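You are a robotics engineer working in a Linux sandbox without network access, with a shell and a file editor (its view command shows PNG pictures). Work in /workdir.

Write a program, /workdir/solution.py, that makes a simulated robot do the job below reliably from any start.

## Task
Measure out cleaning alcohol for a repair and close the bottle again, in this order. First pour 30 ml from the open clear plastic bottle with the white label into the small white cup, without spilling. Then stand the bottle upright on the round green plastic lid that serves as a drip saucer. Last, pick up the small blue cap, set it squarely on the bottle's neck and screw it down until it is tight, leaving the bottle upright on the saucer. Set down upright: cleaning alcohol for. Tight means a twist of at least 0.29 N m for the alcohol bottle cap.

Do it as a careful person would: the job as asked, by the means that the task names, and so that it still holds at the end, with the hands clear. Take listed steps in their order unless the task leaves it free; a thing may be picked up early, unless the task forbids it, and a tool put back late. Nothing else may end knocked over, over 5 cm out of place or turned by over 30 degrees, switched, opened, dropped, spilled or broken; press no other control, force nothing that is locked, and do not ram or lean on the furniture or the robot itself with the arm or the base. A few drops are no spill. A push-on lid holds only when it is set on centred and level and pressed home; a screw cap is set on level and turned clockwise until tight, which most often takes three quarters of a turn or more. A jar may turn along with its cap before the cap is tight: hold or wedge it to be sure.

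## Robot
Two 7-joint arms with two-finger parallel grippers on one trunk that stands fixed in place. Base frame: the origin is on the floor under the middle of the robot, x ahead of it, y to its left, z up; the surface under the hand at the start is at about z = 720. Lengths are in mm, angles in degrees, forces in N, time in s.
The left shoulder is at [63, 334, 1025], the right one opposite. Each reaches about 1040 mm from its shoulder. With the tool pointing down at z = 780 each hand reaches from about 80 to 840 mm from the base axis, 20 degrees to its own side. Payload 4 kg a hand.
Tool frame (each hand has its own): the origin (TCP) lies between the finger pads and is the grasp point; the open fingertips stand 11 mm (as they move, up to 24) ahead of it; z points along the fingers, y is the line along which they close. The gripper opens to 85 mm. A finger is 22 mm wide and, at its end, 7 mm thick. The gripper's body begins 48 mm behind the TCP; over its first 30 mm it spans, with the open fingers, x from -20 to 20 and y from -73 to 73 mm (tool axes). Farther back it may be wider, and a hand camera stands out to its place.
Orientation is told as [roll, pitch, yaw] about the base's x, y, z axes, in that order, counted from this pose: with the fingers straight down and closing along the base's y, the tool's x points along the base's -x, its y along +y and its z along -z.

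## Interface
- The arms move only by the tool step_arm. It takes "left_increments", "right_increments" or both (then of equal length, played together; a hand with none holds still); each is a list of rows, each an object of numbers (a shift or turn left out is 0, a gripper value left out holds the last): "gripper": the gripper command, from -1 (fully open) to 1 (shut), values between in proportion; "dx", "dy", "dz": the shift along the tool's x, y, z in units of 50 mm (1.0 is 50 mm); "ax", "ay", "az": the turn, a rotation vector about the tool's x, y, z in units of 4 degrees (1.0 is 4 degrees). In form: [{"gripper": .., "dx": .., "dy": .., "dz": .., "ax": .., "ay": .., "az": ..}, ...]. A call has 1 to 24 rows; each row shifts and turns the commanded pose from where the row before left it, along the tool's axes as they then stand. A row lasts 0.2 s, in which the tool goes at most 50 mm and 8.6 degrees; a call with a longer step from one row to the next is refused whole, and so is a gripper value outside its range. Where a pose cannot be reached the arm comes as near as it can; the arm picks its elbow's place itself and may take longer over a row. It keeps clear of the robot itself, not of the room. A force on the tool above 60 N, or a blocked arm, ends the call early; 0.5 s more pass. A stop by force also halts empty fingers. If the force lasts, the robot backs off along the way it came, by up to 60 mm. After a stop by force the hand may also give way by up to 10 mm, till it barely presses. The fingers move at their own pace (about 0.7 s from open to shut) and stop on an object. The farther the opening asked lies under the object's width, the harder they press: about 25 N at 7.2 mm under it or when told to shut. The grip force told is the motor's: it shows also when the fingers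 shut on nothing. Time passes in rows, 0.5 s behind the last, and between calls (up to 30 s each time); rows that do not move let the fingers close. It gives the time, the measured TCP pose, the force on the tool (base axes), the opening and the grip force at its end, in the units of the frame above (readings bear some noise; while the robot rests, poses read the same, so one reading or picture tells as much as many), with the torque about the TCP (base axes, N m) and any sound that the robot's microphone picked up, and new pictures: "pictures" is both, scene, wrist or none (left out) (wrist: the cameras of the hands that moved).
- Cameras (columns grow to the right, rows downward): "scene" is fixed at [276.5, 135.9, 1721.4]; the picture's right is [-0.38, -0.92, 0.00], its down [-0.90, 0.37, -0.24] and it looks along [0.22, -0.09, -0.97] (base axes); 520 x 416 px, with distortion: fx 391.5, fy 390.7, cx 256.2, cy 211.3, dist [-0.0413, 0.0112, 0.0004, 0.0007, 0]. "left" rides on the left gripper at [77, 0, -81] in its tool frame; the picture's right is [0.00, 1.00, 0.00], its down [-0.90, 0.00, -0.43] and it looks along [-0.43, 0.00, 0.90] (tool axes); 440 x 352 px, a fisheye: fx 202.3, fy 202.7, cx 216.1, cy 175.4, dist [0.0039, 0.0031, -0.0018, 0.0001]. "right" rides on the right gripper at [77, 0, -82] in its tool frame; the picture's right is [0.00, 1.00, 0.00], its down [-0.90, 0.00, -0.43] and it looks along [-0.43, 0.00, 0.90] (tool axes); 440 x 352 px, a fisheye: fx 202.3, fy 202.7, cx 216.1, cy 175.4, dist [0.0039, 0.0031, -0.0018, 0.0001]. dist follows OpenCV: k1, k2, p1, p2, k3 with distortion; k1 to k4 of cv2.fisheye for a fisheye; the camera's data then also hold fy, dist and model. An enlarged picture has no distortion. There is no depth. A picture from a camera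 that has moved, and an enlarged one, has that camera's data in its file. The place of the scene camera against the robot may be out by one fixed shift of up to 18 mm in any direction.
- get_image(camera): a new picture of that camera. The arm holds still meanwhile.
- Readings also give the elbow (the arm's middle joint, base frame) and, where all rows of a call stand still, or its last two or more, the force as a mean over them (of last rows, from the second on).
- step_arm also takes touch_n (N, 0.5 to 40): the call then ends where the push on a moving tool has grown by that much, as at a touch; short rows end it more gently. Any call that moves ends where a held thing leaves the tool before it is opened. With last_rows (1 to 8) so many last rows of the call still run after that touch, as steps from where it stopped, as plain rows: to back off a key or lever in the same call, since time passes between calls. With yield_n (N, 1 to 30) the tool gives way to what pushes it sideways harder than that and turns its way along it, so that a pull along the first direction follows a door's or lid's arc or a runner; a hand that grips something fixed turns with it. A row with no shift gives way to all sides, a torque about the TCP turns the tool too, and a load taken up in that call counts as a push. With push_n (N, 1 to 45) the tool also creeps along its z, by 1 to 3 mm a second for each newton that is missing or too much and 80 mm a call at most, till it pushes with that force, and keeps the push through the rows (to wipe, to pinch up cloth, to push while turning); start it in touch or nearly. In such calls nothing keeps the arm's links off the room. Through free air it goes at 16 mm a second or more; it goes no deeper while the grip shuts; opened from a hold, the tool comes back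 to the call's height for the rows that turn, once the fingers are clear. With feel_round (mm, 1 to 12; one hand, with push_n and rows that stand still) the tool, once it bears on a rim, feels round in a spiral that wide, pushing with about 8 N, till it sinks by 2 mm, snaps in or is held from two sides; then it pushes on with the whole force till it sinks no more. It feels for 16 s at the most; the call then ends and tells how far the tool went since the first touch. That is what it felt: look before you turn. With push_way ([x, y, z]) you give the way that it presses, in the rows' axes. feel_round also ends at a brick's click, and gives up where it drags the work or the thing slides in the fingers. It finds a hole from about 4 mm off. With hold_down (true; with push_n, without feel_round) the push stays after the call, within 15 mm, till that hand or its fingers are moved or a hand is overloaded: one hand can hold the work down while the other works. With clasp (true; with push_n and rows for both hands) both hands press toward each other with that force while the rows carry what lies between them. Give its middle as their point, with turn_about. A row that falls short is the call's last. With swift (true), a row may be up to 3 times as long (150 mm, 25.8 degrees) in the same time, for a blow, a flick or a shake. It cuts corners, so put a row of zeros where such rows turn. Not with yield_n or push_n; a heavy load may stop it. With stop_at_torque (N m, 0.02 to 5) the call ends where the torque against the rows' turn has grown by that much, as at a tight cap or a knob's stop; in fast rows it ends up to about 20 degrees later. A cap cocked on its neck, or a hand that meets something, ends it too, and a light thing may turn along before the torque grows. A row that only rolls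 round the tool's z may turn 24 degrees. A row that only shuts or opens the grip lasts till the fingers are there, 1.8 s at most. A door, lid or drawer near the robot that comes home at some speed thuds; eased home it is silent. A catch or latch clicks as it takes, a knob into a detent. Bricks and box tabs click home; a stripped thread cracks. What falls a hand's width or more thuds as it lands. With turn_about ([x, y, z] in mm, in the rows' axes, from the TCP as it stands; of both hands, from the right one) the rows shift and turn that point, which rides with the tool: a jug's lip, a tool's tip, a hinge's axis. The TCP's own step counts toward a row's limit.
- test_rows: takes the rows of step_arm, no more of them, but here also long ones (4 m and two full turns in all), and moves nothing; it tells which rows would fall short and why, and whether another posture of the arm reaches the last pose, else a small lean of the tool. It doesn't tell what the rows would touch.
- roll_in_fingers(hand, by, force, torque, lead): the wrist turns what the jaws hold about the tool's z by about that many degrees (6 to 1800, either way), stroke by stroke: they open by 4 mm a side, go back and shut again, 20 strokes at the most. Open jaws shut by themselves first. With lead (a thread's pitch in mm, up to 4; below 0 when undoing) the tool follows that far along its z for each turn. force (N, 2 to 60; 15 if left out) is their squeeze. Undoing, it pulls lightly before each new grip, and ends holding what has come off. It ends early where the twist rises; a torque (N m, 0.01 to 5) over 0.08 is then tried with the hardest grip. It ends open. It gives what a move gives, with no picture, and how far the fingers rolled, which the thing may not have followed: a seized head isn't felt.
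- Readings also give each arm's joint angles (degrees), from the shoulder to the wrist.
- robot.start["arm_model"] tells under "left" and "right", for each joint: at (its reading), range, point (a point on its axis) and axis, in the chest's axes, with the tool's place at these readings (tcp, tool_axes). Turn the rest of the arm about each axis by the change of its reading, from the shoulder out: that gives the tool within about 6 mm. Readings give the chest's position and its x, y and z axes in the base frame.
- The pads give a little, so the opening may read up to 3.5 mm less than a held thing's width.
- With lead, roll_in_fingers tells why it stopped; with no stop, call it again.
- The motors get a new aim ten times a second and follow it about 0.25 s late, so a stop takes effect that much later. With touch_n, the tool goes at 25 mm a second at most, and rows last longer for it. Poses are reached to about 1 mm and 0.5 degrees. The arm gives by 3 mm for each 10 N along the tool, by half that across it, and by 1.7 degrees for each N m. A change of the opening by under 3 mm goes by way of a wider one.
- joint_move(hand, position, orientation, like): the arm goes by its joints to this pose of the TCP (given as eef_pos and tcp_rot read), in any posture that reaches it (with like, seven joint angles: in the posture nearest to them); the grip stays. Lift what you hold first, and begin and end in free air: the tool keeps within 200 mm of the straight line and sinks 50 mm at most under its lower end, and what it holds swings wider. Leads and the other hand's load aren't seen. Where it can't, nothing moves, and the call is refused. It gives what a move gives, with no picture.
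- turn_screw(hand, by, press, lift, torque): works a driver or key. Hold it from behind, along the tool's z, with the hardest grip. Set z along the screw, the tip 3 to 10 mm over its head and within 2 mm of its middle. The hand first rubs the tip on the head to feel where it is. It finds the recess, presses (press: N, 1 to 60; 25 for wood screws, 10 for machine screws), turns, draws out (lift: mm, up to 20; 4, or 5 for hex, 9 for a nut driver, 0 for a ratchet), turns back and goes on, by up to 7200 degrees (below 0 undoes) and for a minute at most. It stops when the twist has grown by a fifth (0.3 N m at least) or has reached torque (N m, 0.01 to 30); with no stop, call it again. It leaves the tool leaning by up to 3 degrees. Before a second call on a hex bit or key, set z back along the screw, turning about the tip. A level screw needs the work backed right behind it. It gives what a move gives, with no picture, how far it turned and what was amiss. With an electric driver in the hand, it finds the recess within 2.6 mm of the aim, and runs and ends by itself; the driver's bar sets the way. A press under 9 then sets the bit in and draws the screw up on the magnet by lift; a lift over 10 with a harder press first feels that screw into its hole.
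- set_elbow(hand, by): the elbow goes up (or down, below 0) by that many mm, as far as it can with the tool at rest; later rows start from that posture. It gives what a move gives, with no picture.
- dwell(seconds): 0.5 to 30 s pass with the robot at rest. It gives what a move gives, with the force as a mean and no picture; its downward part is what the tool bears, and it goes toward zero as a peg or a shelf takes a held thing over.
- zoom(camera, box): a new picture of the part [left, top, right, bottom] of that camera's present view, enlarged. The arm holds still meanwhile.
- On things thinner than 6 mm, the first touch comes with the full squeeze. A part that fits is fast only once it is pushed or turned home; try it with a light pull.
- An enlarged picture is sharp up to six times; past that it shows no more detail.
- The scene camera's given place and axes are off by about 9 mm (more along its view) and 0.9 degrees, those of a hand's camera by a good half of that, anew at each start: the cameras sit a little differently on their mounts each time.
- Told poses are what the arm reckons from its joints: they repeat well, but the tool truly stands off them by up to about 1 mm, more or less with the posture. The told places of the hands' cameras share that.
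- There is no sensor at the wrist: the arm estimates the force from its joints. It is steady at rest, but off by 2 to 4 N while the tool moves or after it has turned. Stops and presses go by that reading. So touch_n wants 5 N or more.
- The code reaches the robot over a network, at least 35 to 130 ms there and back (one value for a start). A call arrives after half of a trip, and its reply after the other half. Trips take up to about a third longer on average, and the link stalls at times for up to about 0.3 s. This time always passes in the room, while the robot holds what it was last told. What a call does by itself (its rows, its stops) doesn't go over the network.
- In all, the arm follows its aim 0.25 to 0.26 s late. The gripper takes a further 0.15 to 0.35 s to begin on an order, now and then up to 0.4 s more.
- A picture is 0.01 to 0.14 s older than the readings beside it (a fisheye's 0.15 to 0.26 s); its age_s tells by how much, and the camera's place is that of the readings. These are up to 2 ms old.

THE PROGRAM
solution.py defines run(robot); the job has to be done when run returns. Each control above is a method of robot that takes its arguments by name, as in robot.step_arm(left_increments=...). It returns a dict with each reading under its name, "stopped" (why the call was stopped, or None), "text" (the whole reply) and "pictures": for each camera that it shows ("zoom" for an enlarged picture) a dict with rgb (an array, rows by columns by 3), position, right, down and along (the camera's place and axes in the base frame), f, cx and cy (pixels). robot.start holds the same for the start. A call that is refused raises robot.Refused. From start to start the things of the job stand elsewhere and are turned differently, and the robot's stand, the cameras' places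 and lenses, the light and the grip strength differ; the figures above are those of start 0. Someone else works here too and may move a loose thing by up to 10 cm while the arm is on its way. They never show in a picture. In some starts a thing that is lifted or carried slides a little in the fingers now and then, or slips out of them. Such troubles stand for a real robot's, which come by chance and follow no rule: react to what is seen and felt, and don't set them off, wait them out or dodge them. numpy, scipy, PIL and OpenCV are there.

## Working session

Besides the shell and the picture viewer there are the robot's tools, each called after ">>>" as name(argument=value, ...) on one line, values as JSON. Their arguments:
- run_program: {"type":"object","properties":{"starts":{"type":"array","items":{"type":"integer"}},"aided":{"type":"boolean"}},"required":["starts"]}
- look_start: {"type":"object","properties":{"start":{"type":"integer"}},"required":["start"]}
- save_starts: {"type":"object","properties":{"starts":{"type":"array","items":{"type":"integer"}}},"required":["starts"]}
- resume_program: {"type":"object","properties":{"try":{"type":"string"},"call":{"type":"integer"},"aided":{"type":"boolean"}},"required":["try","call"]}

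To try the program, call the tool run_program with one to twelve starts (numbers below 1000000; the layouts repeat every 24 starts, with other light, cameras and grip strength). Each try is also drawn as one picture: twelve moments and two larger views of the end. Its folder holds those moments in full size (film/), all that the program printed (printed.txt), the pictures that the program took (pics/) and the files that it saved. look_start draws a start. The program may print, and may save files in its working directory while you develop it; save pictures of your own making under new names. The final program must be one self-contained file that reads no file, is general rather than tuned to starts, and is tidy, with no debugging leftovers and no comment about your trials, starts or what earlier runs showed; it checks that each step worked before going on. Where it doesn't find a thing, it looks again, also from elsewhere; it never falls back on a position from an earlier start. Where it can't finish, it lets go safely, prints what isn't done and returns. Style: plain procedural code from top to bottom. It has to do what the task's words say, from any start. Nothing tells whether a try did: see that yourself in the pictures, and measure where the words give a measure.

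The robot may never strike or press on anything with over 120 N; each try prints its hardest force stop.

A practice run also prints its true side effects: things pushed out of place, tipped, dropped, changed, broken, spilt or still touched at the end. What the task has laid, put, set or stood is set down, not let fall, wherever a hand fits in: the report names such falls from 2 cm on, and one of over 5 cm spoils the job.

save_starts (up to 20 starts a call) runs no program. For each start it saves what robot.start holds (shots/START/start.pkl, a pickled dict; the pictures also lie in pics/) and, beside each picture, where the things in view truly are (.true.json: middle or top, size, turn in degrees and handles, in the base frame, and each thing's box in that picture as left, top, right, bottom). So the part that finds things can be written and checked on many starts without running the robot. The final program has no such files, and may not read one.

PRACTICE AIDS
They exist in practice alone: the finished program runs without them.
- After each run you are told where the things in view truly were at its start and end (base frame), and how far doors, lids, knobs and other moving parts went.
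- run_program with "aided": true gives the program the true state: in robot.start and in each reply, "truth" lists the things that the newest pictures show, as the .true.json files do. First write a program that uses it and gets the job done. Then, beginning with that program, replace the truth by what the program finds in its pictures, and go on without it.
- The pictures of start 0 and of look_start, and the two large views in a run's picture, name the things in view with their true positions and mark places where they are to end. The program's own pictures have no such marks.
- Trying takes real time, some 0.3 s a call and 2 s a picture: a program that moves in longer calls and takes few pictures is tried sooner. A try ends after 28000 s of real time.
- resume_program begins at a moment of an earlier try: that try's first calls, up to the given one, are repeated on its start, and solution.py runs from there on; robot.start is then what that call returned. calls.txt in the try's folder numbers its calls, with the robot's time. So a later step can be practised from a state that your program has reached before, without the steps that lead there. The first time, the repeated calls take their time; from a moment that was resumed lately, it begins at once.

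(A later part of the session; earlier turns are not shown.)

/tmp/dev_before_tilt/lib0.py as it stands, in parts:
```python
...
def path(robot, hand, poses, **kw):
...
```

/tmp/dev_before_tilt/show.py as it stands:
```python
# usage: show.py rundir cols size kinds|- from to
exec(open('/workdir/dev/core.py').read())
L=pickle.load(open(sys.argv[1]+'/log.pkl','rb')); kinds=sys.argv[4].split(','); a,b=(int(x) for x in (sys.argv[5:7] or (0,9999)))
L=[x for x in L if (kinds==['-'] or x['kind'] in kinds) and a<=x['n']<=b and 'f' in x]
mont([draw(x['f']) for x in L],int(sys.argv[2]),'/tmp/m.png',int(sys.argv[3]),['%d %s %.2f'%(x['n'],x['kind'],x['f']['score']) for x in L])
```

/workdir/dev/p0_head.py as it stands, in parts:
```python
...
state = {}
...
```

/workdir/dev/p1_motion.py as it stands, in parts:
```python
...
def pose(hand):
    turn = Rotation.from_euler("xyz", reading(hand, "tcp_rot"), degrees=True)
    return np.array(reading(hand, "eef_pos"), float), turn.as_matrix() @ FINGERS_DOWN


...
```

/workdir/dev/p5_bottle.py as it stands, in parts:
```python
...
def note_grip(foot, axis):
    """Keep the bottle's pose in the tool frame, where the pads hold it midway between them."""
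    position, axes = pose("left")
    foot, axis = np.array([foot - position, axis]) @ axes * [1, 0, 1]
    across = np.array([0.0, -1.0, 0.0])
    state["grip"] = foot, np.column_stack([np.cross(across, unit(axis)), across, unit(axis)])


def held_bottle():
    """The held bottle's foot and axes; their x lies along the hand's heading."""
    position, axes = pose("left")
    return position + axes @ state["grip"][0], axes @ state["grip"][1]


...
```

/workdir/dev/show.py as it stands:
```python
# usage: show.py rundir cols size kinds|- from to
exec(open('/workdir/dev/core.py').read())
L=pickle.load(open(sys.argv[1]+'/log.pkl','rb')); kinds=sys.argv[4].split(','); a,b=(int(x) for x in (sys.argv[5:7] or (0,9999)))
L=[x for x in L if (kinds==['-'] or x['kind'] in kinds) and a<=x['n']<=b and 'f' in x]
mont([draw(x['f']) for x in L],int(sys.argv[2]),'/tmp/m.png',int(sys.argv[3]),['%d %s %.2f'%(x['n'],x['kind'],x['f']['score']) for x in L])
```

View /workdir/runs/039_start2/film.png

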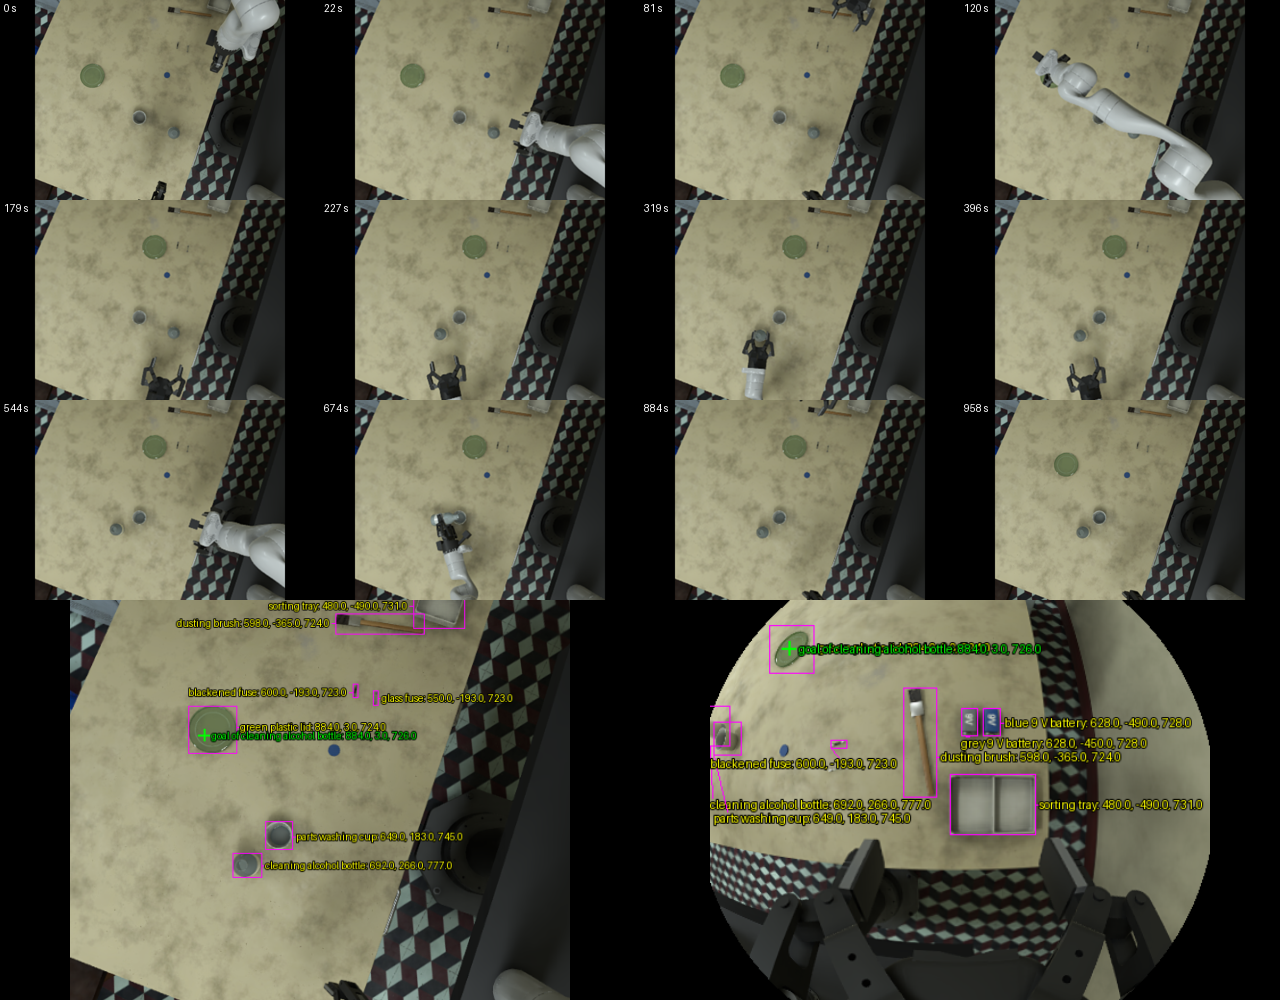

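```bash
cd /workdir; grep "held\|<< cup_volume\|trickle" runs/039_start2/log.txt | cut -c1-130 | sed -n 12,75p; grep "fit saucer\|slide\|touch" runs/039_start2/log.txt | cut -c1-140 | head -40; python3 dev/show.py runs/039_start2 4 400 held 205 400
```

```text
[208 250s] << cup_volume 0.0
[209 250s]   held 0.63 slid [ 0.  -0.9 -0.7] swung [ 0.2  0.1 -0.1] tcp in thing [-3.9  1.1 51. ]
[212 253s] << cup_volume 0.0
[213 253s]   held 0.39 slid [-0.6 -1.1 -1.9] swung [-0.1  2.7  0.9] tcp in thing [-5.7  1.1 52.6]
[221 261s]   held 0.67 slid [ 0.2 -0.6  1. ] swung [ 0.1 -0.1  0. ] tcp in thing [-4.   0.7 50. ]
[224 262s]   held 0.67 slid [-0.1 -0.5 -0. ] swung [0.1 0.  0. ] tcp in thing [-3.9  0.6 50. ]
[229 267s]   held 0.69 slid [ 0.  -0.8 -0.3] swung [ 0.1 -0.1  0. ] tcp in thing [-3.8  0.9 50.4]
[266 319s]   held 0.66 slid [ 1.1 -0.7  0.2] swung [ 0.2 -0.6 -0. ] tcp in thing [-3.2  0.8 49.7]
[272 323s]   held 0.67 slid [ 0.4 -0.6  0.1] swung [0.3 0.1 0. ] tcp in thing [-3.7  0.8 49.6]
[276 324s]   held 0.66 slid [-0.  -0.6  0.1] swung [0.2 0.  0. ] tcp in thing [-3.6  0.8 49.5]
[279 326s] << cup_volume 0.0
[279 326s] >> trickle -58.995883445234355 -80 86.72631578947369 0.0
[282 330s] << cup_volume 0.0
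[283 330s]   held 0.59 slid [ 3.6 -2.5 -5.7] swung [-0.9 -4.   2.6] tcp in thing [-3.3  1.8 55.6]
[286 333s] << cup_volume 0.0
[287 333s]   held 0.59 slid [ 0.1 -1.9 -0.1] swung [-0.9 -0.2  0. ] tcp in thing [-3.3  1.  55.7]
[290 335s] << cup_volume 0.0
[291 335s]   held 0.46 slid [ 0.6 -1.8  0. ] swung [-0.5 -0.6 -2. ] tcp in thing [-3.4  1.2 55.6]
[294 337s] << cup_volume 0.0
[295 337s]   held 0.58 slid [-0.2 -2.5 -0.9] swung [-0.8  0.5 -3.1] tcp in thing [-3.7  1.6 56.6]
[298 339s] << cup_volume 0.0
[299 339s]   held 0.58 slid [-0.8 -2.4  0.1] swung [-0.6  0.1 -1.4] tcp in thing [-2.9  1.8 56.4]
[302 341s] << cup_volume 0.0
[303 341s]   held 0.53 slid [ 0.1 -1.6  1.1] swung [-0.5 -0.  -0.6] tcp in thing [-2.9  1.1 55.3]
[306 343s] << cup_volume 5.95
[307 343s]   held 0.33 slid [ 5.6  0.6 -3.1] swung [ 0.5 -1.   1. ] tcp in thing [-7.5  0.  58.6]
[317 353s]   held 0.65 slid [ 0.  -0.9 -0.2] swung [-0.3 -0.2  0. ] tcp in thing [-2.7  0.5 55.5]
[320 354s]   held 0.64 slid [-0.1 -0.8  0. ] swung [-0.3  0.  -0. ] tcp in thing [-2.6  0.5 55.5]
[325 360s]   held 0.66 slid [ 0.2 -1.  -0.3] swung [-0.3 -0.1  0. ] tcp in thing [-2.7  0.7 55.8]
[364 410s]   held 0.67 slid [ 0.8 -0.1 -0. ] swung [ 0.5 -0.6 -0. ] tcp in thing [-3.3  0.5 50.4]
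[370 414s]   held 0.69 slid [ -1.4  -0.5 -13.2] swung [ 0.1 -0.3 -0. ] tcp in thing [-1.6  0.7 63.7]
[374 415s]   held 0.68 slid [ 0.1 -0.5 -0.1] swung [ 0.2 -0.  -0. ] tcp in thing [-1.7  0.7 63.8]
[377 417s] << cup_volume 9.23
[377 417s] >> trickle -58.977328379528 -80 86.72631578947369 9.227164557195477
[380 421s] << cup_volume 9.64
[381 421s]   held 0.26 slid [ 18.4   1.3 -14. ] swung [  0.1 -17.   -0.1] tcp in thing [ 3.5 -1.2 80.3]
[389 430s]   held 0.43 slid [16.3 -1.  -2.2] swung [ -0.1 -15.5   0. ] tcp in thing [ 0.3  0.9 68.3]
[392 433s]   held 0.70 slid [  2.2  -0.6 -10.1] swung [-0.2 -0.9 -0. ] tcp in thing [-0.6  0.3 78.5]
[397 436s]   held 0.68 slid [-0.  -1.1 -0. ] swung [-0.2 -0.1 -0. ] tcp in thing [-0.5  0.8 78.5]
[434 488s]   held 0.66 slid [ 0.9 -0.8  0.2] swung [ 0.  -0.7 -0. ] tcp in thing [-3.2  0.9 50.3]
[440 492s]   held 0.62 slid [-0.3 -0.3  0.5] swung [ 0.2  0.  -0. ] tcp in thing [-2.9  0.5 49.7]
[444 494s]   held 0.50 slid [-1.4 -0.2  0.3] swung [0.3 0.9 0. ] tcp in thing [-2.3  0.5 49.4]
[447 495s] << cup_volume 9.23
[447 495s] >> trickle -73.99595149946401 -80 86.72631578947369 9.227164557195477
[450 500s] << cup_volume 10.06
[451 500s]   held 0.45 slid [ 9.5 -1.8 -6.3] swung [-0.3 -9.8 -0.8] tcp in thing [-2.3  1.4 57. ]
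[454 502s] << cup_volume 10.06
[455 502s]   held 0.56 slid [-2.2 -2.5 -1. ] swung [-0.7  1.7  0.7] tcp in thing [-1.7  1.8 58. ]
[458 504s] << cup_volume 10.06
[459 504s]   held 0.45 slid [-0.3 -2.3 -0.4] swung [-0.7  0.8  0.3] tcp in thing [-2.2  1.6 58.4]
[462 506s] << cup_volume 10.06
[463 506s]   held 0.24 slid [ 3.9 -0.2 -6.5] swung [-0.1  1.7  1.5] tcp in thing [-8.   0.3 64.7]
[471 516s]   held 0.62 slid [-0.1 -0.6  1.6] swung [-0.5 -0.7  0. ] tcp in thing [-1.4  0.1 56.8]
[474 517s]   held 0.48 slid [-1.7 -1.5 -1.2] swung [-0.7  1.8 -0. ] tcp in thing [-1.6  0.8 58. ]
[479 523s]   held 0.52 slid [ 0.4 -1.   1.4] swung [-0.4 -0.7 -0. ] tcp in thing [-1.3  0.6 56.6]
[518 573s]   held 0.65 slid [ 1.1 -0.1  0. ] swung [ 0.3 -0.6 -0. ] tcp in thing [-3.1  0.4 50.1]
[524 577s]   held 0.66 slid [-0.3 -0.5 -0.1] swung [0.4 0.1 0. ] tcp in thing [-2.9  0.8 50.2]
[528 579s]   held 0.64 slid [-0.1 -0.4  0.1] swung [ 0.4 -0.   0. ] tcp in thing [-2.8  0.7 50.1]
[531 581s] << cup_volume 9.23
[531 581s] >> trickle -59.01058324503348 -80 86.72631578947369 9.227164557195477
[534 585s] << cup_volume 10.06
[535 585s]   held 0.62 slid [-0.5 -0.8 -5.5] swung [ 0.3 -2.7 -0.7] tcp in thing [ 0.3  1.1 55.7]
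[538 587s] << cup_volume 10.06
[539 587s]   held 0.57 slid [ 0.1 -1.6  0.4] swung [-0.1 -0.1  0.1] tcp in thing [ 0.3  1.5 55.3]
[15 34s]   fit saucer 0.94 [925.7  78.7 701. ] d=553 from guess [17.7 -5.3] ERR [ -0.3   4.7 -19. ]
[23 45s]   fit saucer 0.96 [921.3  75.4 697.7] d=410 from guess [-4.4 -3.3] ERR [ -4.7   1.4 -22.3]
[30 54s]   fit saucer 0.95 [921.7  63.9 696.2] d=513 from guess [  0.4 -11.6] ERR [ -4.3 -10.1 -23.8]
[44 82s]   fit saucer 0.95 [928.4  75.5 726.6] d=605 from guess [1.2 1.5] ERR [2.4 1.5 6.6]
[52 93s]   fit saucer 0.96 [927.3  70.  718.7] d=443 from guess [-1.1 -5.4] ERR [ 1.3 -4.  -1.3]
[62 101s]   fit saucer 0.92 [924.   72.4 713.2] d=535 from guess [-3.3  2.4] ERR [-2.  -1.6 -6.8]
[64 112s] >> slide_saucer
[70 122s]   fit saucer 0.91 [927.   72.7 720.5] d=234 from guess [ 4.1 -0.7] ERR [ 1.  -1.3  0.5]
[72 123s]   fit saucer 0.91 [927.1  72.8 720. ] d=234 from guess [0.1 0.1] ERR [ 1.1 -1.2 -0. ]
[75 125s]   fit saucer 0.04 [930.3  80.7 723.4] d=167 from guess [3.2 8. ] ERR [48.3 74.7  3.4]
[77 125s]   fit saucer 0.69 [883.5   4.2 718.4] d=181 from guess [-7.5  7.4] ERR [ 1.5 -1.8 -1.6]
[79 127s]   fit saucer 0.69 [883.4   4.3 719.1] d=180 from guess [-0.2  0. ] ERR [ 1.4 -1.7 -0.9]
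[86 134s]   fit saucer 0.90 [883.1   5.  718.3] d=235 from guess [-0.3  0.8] ERR [ 1.1 -1.  -1.7]
[88 136s]   fit saucer 0.91 [883.5   4.4 719.7] d=234 from guess [ 0.4 -0.6] ERR [ 1.5 -1.6 -0.3]
[91 138s]   fit saucer 0.70 [884.7   3.1 720.7] d=169 from guess [ 1.2 -1.4] ERR [ 2.7 -2.9  0.7]
[93 139s]   fit saucer 0.70 [883.6   4.1 719.6] d=170 from guess [-1.  1.] ERR [ 1.6 -1.9 -0.4]
[95 140s]   fit saucer 0.70 [883.5   4.1 719.6] d=170 from guess [-0.1  0. ] ERR [ 1.5 -1.9 -0.4]
[97 145s] touch [-0.1 -0.1  0.5]
[109 163s]   fit saucer 0.96 [ 700.4 -150.3  719.6] d=239 from guess [  0.2 -10.2] ERR [ 0.4 -1.3 -0.4]
[111 164s]   fit saucer 0.96 [ 700.2 -150.4  719.8] d=239 from guess [-0.1 -0.1] ERR [ 0.2 -1.4 -0.2]
[240 289s]   fit saucer 0.94 [ 700.3 -149.4  718.2] d=559 from guess [0. 1.] ERR [ 0.3 -0.4 -1.8]
[336 381s]   fit saucer 0.95 [ 700.2 -149.5  717.8] d=559 from guess [-0.1 -0.1] ERR [ 0.2 -0.5 -2.2]
[408 459s]   fit saucer 0.95 [ 700.6 -149.7  717.8] d=559 from guess [ 0.5 -0.2] ERR [ 0.6 -0.7 -2.2]
[490 544s]   fit saucer 0.94 [ 700.4 -149.6  718.1] d=559 from guess [-0.3  0.1] ERR [ 0.4 -0.6 -1.9]
[582 634s]   fit saucer 0.94 [ 700.4 -149.6  718.2] d=559 from guess [-0. -0.] ERR [ 0.4 -0.6 -1.8]
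[656 714s]   fit saucer 0.94 [ 700.3 -149.6  718. ] d=559 from guess [-0.1  0. ] ERR [ 0.3 -0.6 -2. ]
[734 800s]   fit saucer 0.94 [ 700.3 -149.6  718.2] d=558 from guess [ 0. -0.] ERR [ 0.3 -0.6 -1.8]
[807 875s] >> slide_saucer [[883.5   4.1 720. ]]
[813 886s]   fit saucer 0.96 [ 698.1 -149.1  719. ] d=241 from guess [-2.2  0.5] ERR [-1.9 -0.1 -1. ]
[815 888s]   fit saucer 0.96 [ 698.5 -149.4  718.9] d=242 from guess [ 0.4 -0.3] ERR [-1.5 -0.4 -1.1]
[818 890s]   fit saucer 0.95 [ 698.5 -149.7  719.8] d=164 from guess [ 0.  -0.2] ERR [-1.5 -0.7 -0.2]
[820 891s]   fit saucer 0.95 [ 698.4 -149.6  719.4] d=165 from guess [-0.2  0.1] ERR [-1.6 -0.6 -0.6]
[822 896s] touch [-0.5  0.3 -3.8]
[832 907s]   fit saucer 0.95 [737.5 -73.8 718.9] d=232 from guess [-0.9 -1.8] ERR [-0.5  0.2 -1.1]
[834 909s]   fit saucer 0.95 [737.5 -73.7 718.9] d=232 from guess [-0.1  0.1] ERR [-0.5  0.3 -1.1]
[838 918s] >> slide_saucer [[883.5   4.1 720. ]]
[844 926s]   fit saucer 0.95 [737.3 -73.8 718.6] d=242 from guess [-0.2 -0.1] ERR [-0.7  0.2 -1.4]
[846 927s]   fit saucer 0.95 [737.1 -73.9 718.9] d=242 from guess [-0.2 -0.1] ERR [-0.9  0.1 -1.1]
[849 929s]   fit saucer 0.95 [736.8 -73.9 719.2] d=165 from guess [-0.3  0. ] ERR [-1.2  0.1 -0.8]
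[851 931s]   fit saucer 0.95 [737.  -74.1 718.7] d=166 from guess [ 0.2 -0.2] ERR [-1.  -0.1 -1.3]
```

View /tmp/m.png

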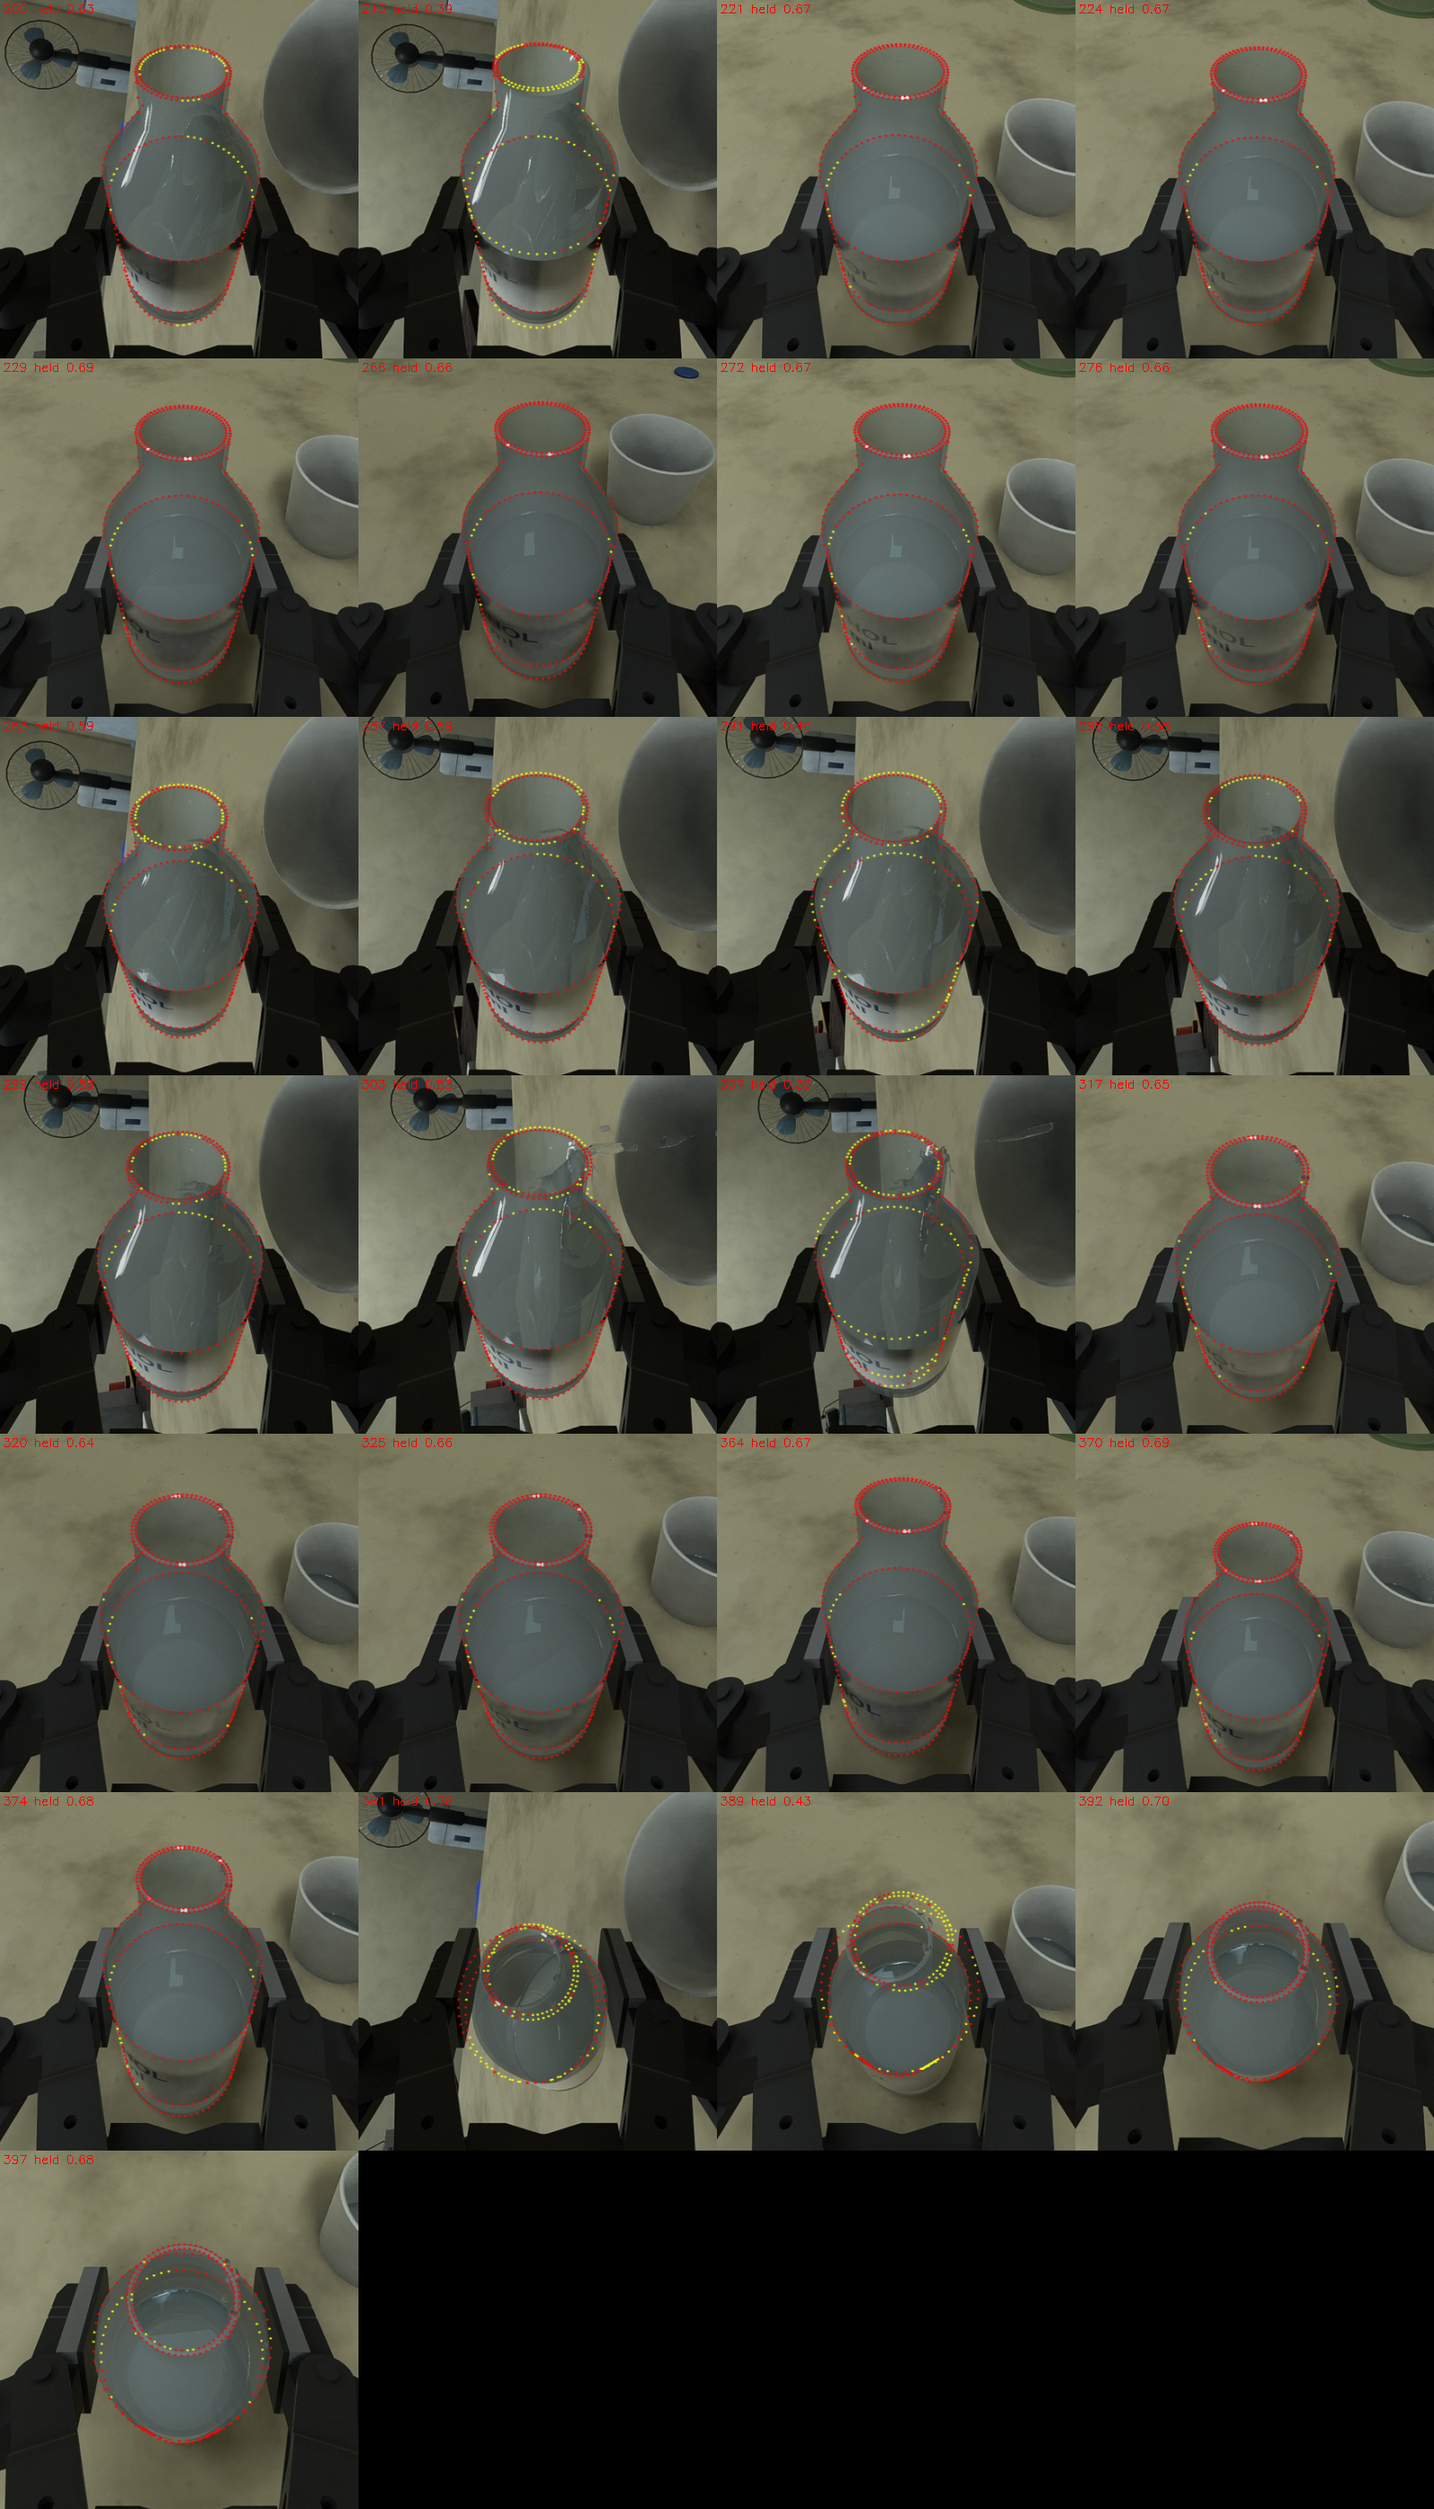

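```bash
cd /workdir; cat > /tmp/held.py <<'E'
import pickle,glob,sys,time,os
os.environ['OMP_NUM_THREADS']='1'
src=''.join(open(f).read() for f in sorted(glob.glob('/workdir/dev/p[0-9]_*.py')))
exec(src)
np.set_printoptions(precision=1,suppress=True,linewidth=200)
cases=[]
for d in sorted(glob.glob('runs/02[6-9]*')+glob.glob('runs/03[09]*')):
    if not os.path.exists(d+'/log.pkl'): continue
    L=[e for e in pickle.load(open(d+'/log.pkl','rb')) if e['kind']=='held']
    prev=None
    for e in L:
        state['now']=e['now']
        p,a=pose('left')
        if prev is None or e['n']-prev>25:
            state['grip']=None
            up=np.array([np.cos(np.radians(15)),0,-np.sin(np.radians(15))]); ah=np.array([np.sin(np.radians(15)),0,np.cos(np.radians(15))])
            note_grip(p+a@(-50*up+3*ah), a@up)
        foot,frame=held_bottle()
        cases.append(dict(d=d,n=e['n'],pic=e['f']['picture'],foot=foot,frame=frame,tool=a,pos=p,old=e['f']['score']))
        if e['f']['score']>0.42: note_grip(e['f']['place'],e['f']['axes'][:,2])
        prev=e['n']
pickle.dump(cases,open('/tmp/heldcases.pkl','wb'))
print(len(cases))
import collections
for d in sorted({c['d'] for c in cases}):
    s=np.array([c['old'] for c in cases if c['d']==d]); print(d,len(s),np.round(np.percentile(s,[0,10,50,90]),2)*100)
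E
python3 /tmp/held.py; grep -h "left_grasp_force" -r runs/039_start2/calls.txt | head -3; head -5 runs/039_start2/calls.txt; python3 - <<'E'
import pickle
for s in (2,3,5,8):
    L=[e for e in pickle.load(open(f'/workdir/runs/039_start{s}/log.pkl','rb')) if e['kind']=='held']
    print(s,[(e['n'],e['now']['left_grasp_force'],e['now']['left_opening']) for e in L[:60:3]])
E
```

```text
207
runs/026_start0 14 [58. 59. 62. 65.]
runs/026_start1 20 [52. 55. 64. 69.]
runs/028_start11 14 [54. 55. 62. 67.]
runs/028_start6 14 [43. 49. 62. 66.]
runs/028_start9 14 [53. 57. 61. 63.]
runs/030_start11 8 [54. 58. 62. 66.]
runs/039_start2 81 [24. 43. 63. 69.]
runs/039_start3 14 [47. 51. 56. 60.]
runs/039_start5 14 [59. 59. 63. 66.]
runs/039_start8 14 [56. 58. 61. 63.]
1 0.1 s get_image
2 6.4 s joint_move
3 15.9 s joint_move
4 20.4 s joint_move
5 21.5 s dwell
2 [(137, 28.3, 49.6), (155, 28.3, 48.8), (192, 28.3, 49.2), (209, 28.4, 49.2), (224, 28.8, 49.2), (272, 28.6, 49.6), (287, 28.0, 49.6), (299, 28.9, 49.6), (317, 26.7, 49.2), (364, 28.3, 48.8), (381, 29.0, 49.2), (397, 29.1, 48.4), (444, 28.2, 48.8), (459, 28.8, 48.8), (474, 29.0, 48.8), (524, 28.3, 48.8), (539, 27.7, 48.4), (551, 28.7, 48.4), (566, 28.6, 48.4), (614, 28.5, 49.6)]
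3 [(105, 27.4, 48.5), (124, 27.3, 48.5), (136, 26.7, 48.5), (148, 27.4, 48.5), (182, 27.4, 48.5)]
5 [(137, 30.3, 49.6), (156, 29.8, 49.6), (168, 30.3, 49.6), (180, 30.1, 49.6), (210, 30.0, 49.6)]
8 [(196, 41.3, 49.7), (215, 39.8, 49.3), (227, 40.5, 49.3), (239, 40.8, 49.3), (271, 39.5, 49.3)]
```

```bash
cd /workdir; cut -c1-200 runs/039_start5/log.txt | awk '/>> deepen_grip/{f=1} f' | head -60; python3 dev/show.py runs/039_start5 5 300 lcap,neck
```

```text
[269 308s] >> deepen_grip
[270 308s]   fit saucer 0.65 [626.5  19.5 719.2] d=188 from guess [0.6 0.1] ERR [-0.5 -0.5 -0.8]
[274 313s] stopped: step_arm stopped in row 12 (right hand): the force on the tool changed by as much as was asked; the commanded pose now 
[274 313s] rim [-0.   0.4 -7.4]
[275 316s] pressed [  1.9   1.6 -11.2] 29.2 22.5
[287 323s]      lean [-2.8  0.7] dz -2.4 [array([575., -57., 735.]), (110.0, 19)]
[287 323s]   fit lcap 0.78 [577.1 -57.2 728.5] d=148 from guess [ 1.8 -1.8]
[289 327s] >> seat_cap
[291 328s]      lean [-2.1 -1.7] dz -6.3 [array([562.,  27., 861.]), (110.0, 19)]
[291 328s]   fit lcap 0.80 [564.3  27.2 851. ] d=151 from guess [ 2.3 -1.4]
[292 328s]      lean [-0. -0.] dz 1.3 [array([624.,  25., 723.]), (-85.0, 0)]
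[292 328s]   fit neck 0.74 [623.1  25.  813.8] d=205 from guess [-0.9  0.1]
[293 328s]      lean [0. 0.] dz 0.6 [array([624.,  25., 723.]), (-85.0, 0)]
[293 328s]   fit neck 0.67 [623.3  25.6 813.1] d=100 from guess [-0.6  0.7]
[293 328s] seen [ 1.8 -1.8 -6.4] [-0.2 -0.6  0.8]
[299 333s]      lean [-0.6 -1.3] dz 3.8 [array([621.,  25., 846.]), (110.0, 19)]
[299 333s]   fit lcap 0.58 [621.9  28.2 846.1] d=83 from guess [0.8 1.7]
[299 333s] aside -1.0298059870039933 along 2.5847529792493784 lean 1.417263816862526 [0.7 1.4 3.8]
[303 335s]      lean [-0.8 -1.6] dz 3.1 [array([622.,  25., 847.]), (110.0, 18)]
[303 335s]   fit lcap 0.56 [623.2  27.7 845.3] d=84 from guess [0.7 0.8]
[303 335s] aside 0.11019862832822844 along 1.6957900108129098 lean 1.7414894671735308 [0.6 0.4 3.1]
[307 338s]      lean [-0.5 -2.1] dz 2.3 [array([622.,  25., 847.]), (109.0, 16)]
[307 338s]   fit lcap 0.62 [622.8  26.6 844.1] d=85 from guess [0.8 0.4]
[307 338s] aside -0.4773820528014574 along 0.6334689736078816 lean 2.1445612458364236 [ 0.7 -0.1  2.3]
[313 341s]      lean [ 2.3 -1.6] dz 2.6 [array([623.,  25., 847.]), (109.0, 14)]
[313 341s]   fit lcap 0.46 [623.4  27.4 844.5] d=84 from guess [1.2 1.2]
[313 341s] >> clear_hands
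[319 351s] stopped: step_arm stopped in row 12 (right hand): the force on the tool changed by as much as was asked; the commanded pose now 
[337 384s] >> find_again saucer bottle cup cap
[340 389s]   fit saucer 0.83 [623.   18.3 720.1] d=457 from guess [-3.5 -1.2] ERR [-1.   0.3  0.1]
[341 389s]   fit bottle 0.67 [624.2  25.  721.1] d=455 from guess [0.3 0.1] ERR [ 0.2 -0.  -1.9]
[342 389s]   fit cup 0.80 [659.  316.3 719.8] d=480 from guess [-1.1 -0.7] ERR [-1.  -0.7 -0.2]
[343 389s]   fit cap 0.99 [501.9  27.5 717.1] d=431 from guess [ 1.6 -2.3] ERR [-0.1 -0.5 -2.9]
[343 389s]   fit ucap 0.61 [501.7  28.3 713.4] d=435 from guess [ 1.4 -1.5]
[344 395s] >> close_bottle
[344 395s] >> ready_cap
[344 395s] >> stand_bottle_on_saucer
[345 397s] >> stand_bottle_on_saucer
[345 397s] >> come_near left bottle 3
[345 397s] >> set_out left bottle
[350 412s]   fit bottle 0.70 [623.7  24.3 722.9] d=302 from guess [-0.5 -0.6] ERR [-0.3 -0.7 -0.1]
[352 413s]   fit bottle 0.69 [623.8  24.2 723.1] d=303 from guess [ 0.1 -0.2] ERR [-0.2 -0.8  0.1]
[355 415s]   fit bottle 0.67 [624.3  25.  723.4] d=208 from guess [0.5 0.8] ERR [ 0.3 -0.   0.4]
[357 417s]   fit bottle 0.68 [624.   24.3 723.2] d=209 from guess [-0.3 -0.6] ERR [-0.  -0.7  0.2]
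[360 419s]   fit bottle 0.64 [622.6  23.9 723.1] d=168 from guess [-1.3 -0.4] ERR [-1.4 -1.1  0.1]
[362 420s]   fit bottle 0.64 [623.9  24.9 723.4] d=168 from guess [1.2 1. ] ERR [-0.1 -0.1  0.4]
[364 422s]   fit bottle 0.63 [623.8  24.9 723.4] d=168 from guess [-0.1 -0. ] ERR [-0.2 -0.1  0.4]
[370 427s] >> pick_up_cap
[370 427s] >> pinch_cap right
[371 428s] >> come_near right cap 2
[371 428s] >> set_out right cap
[376 438s]   fit cap 0.98 [504.1  27.4 718.9] d=220 from guess [ 2.1 -0.1] ERR [ 2.1 -0.6 -1.1]
[376 438s]   fit ucap 0.47 [502.7  23.1 716.5] d=220 from guess [ 0.7 -4.4]
[378 440s]   fit cap 0.98 [503.8  27.1 719.5] d=219 from guess [-0.2 -0.3] ERR [ 1.8 -0.9 -0.5]
[378 440s]   fit ucap 0.46 [501.2  19.5 728.3] d=208 from guess [-2.8 -7.9]
[381 442s]   fit cap 0.97 [503.6  26.8 719.7] d=153 from guess [-0.3 -0.3] ERR [ 1.6 -1.2 -0.3]
[381 442s]   fit ucap 0.47 [502.7  24.5 723.1] d=150 from guess [-1.1 -2.6]
[383 443s]   fit cap 0.97 [504.1  26.9 720.3] d=153 from guess [0.6 0.1] ERR [ 2.1 -1.1  0.3]
[383 443s]   fit ucap 0.45 [503.6  24.7 721.7] d=152 from guess [ 0.1 -2.1]
[393 451s] stopped: step_arm stopped in row 15 (right hand): the force on the tool changed by as much as was asked; the commanded pose now 
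```

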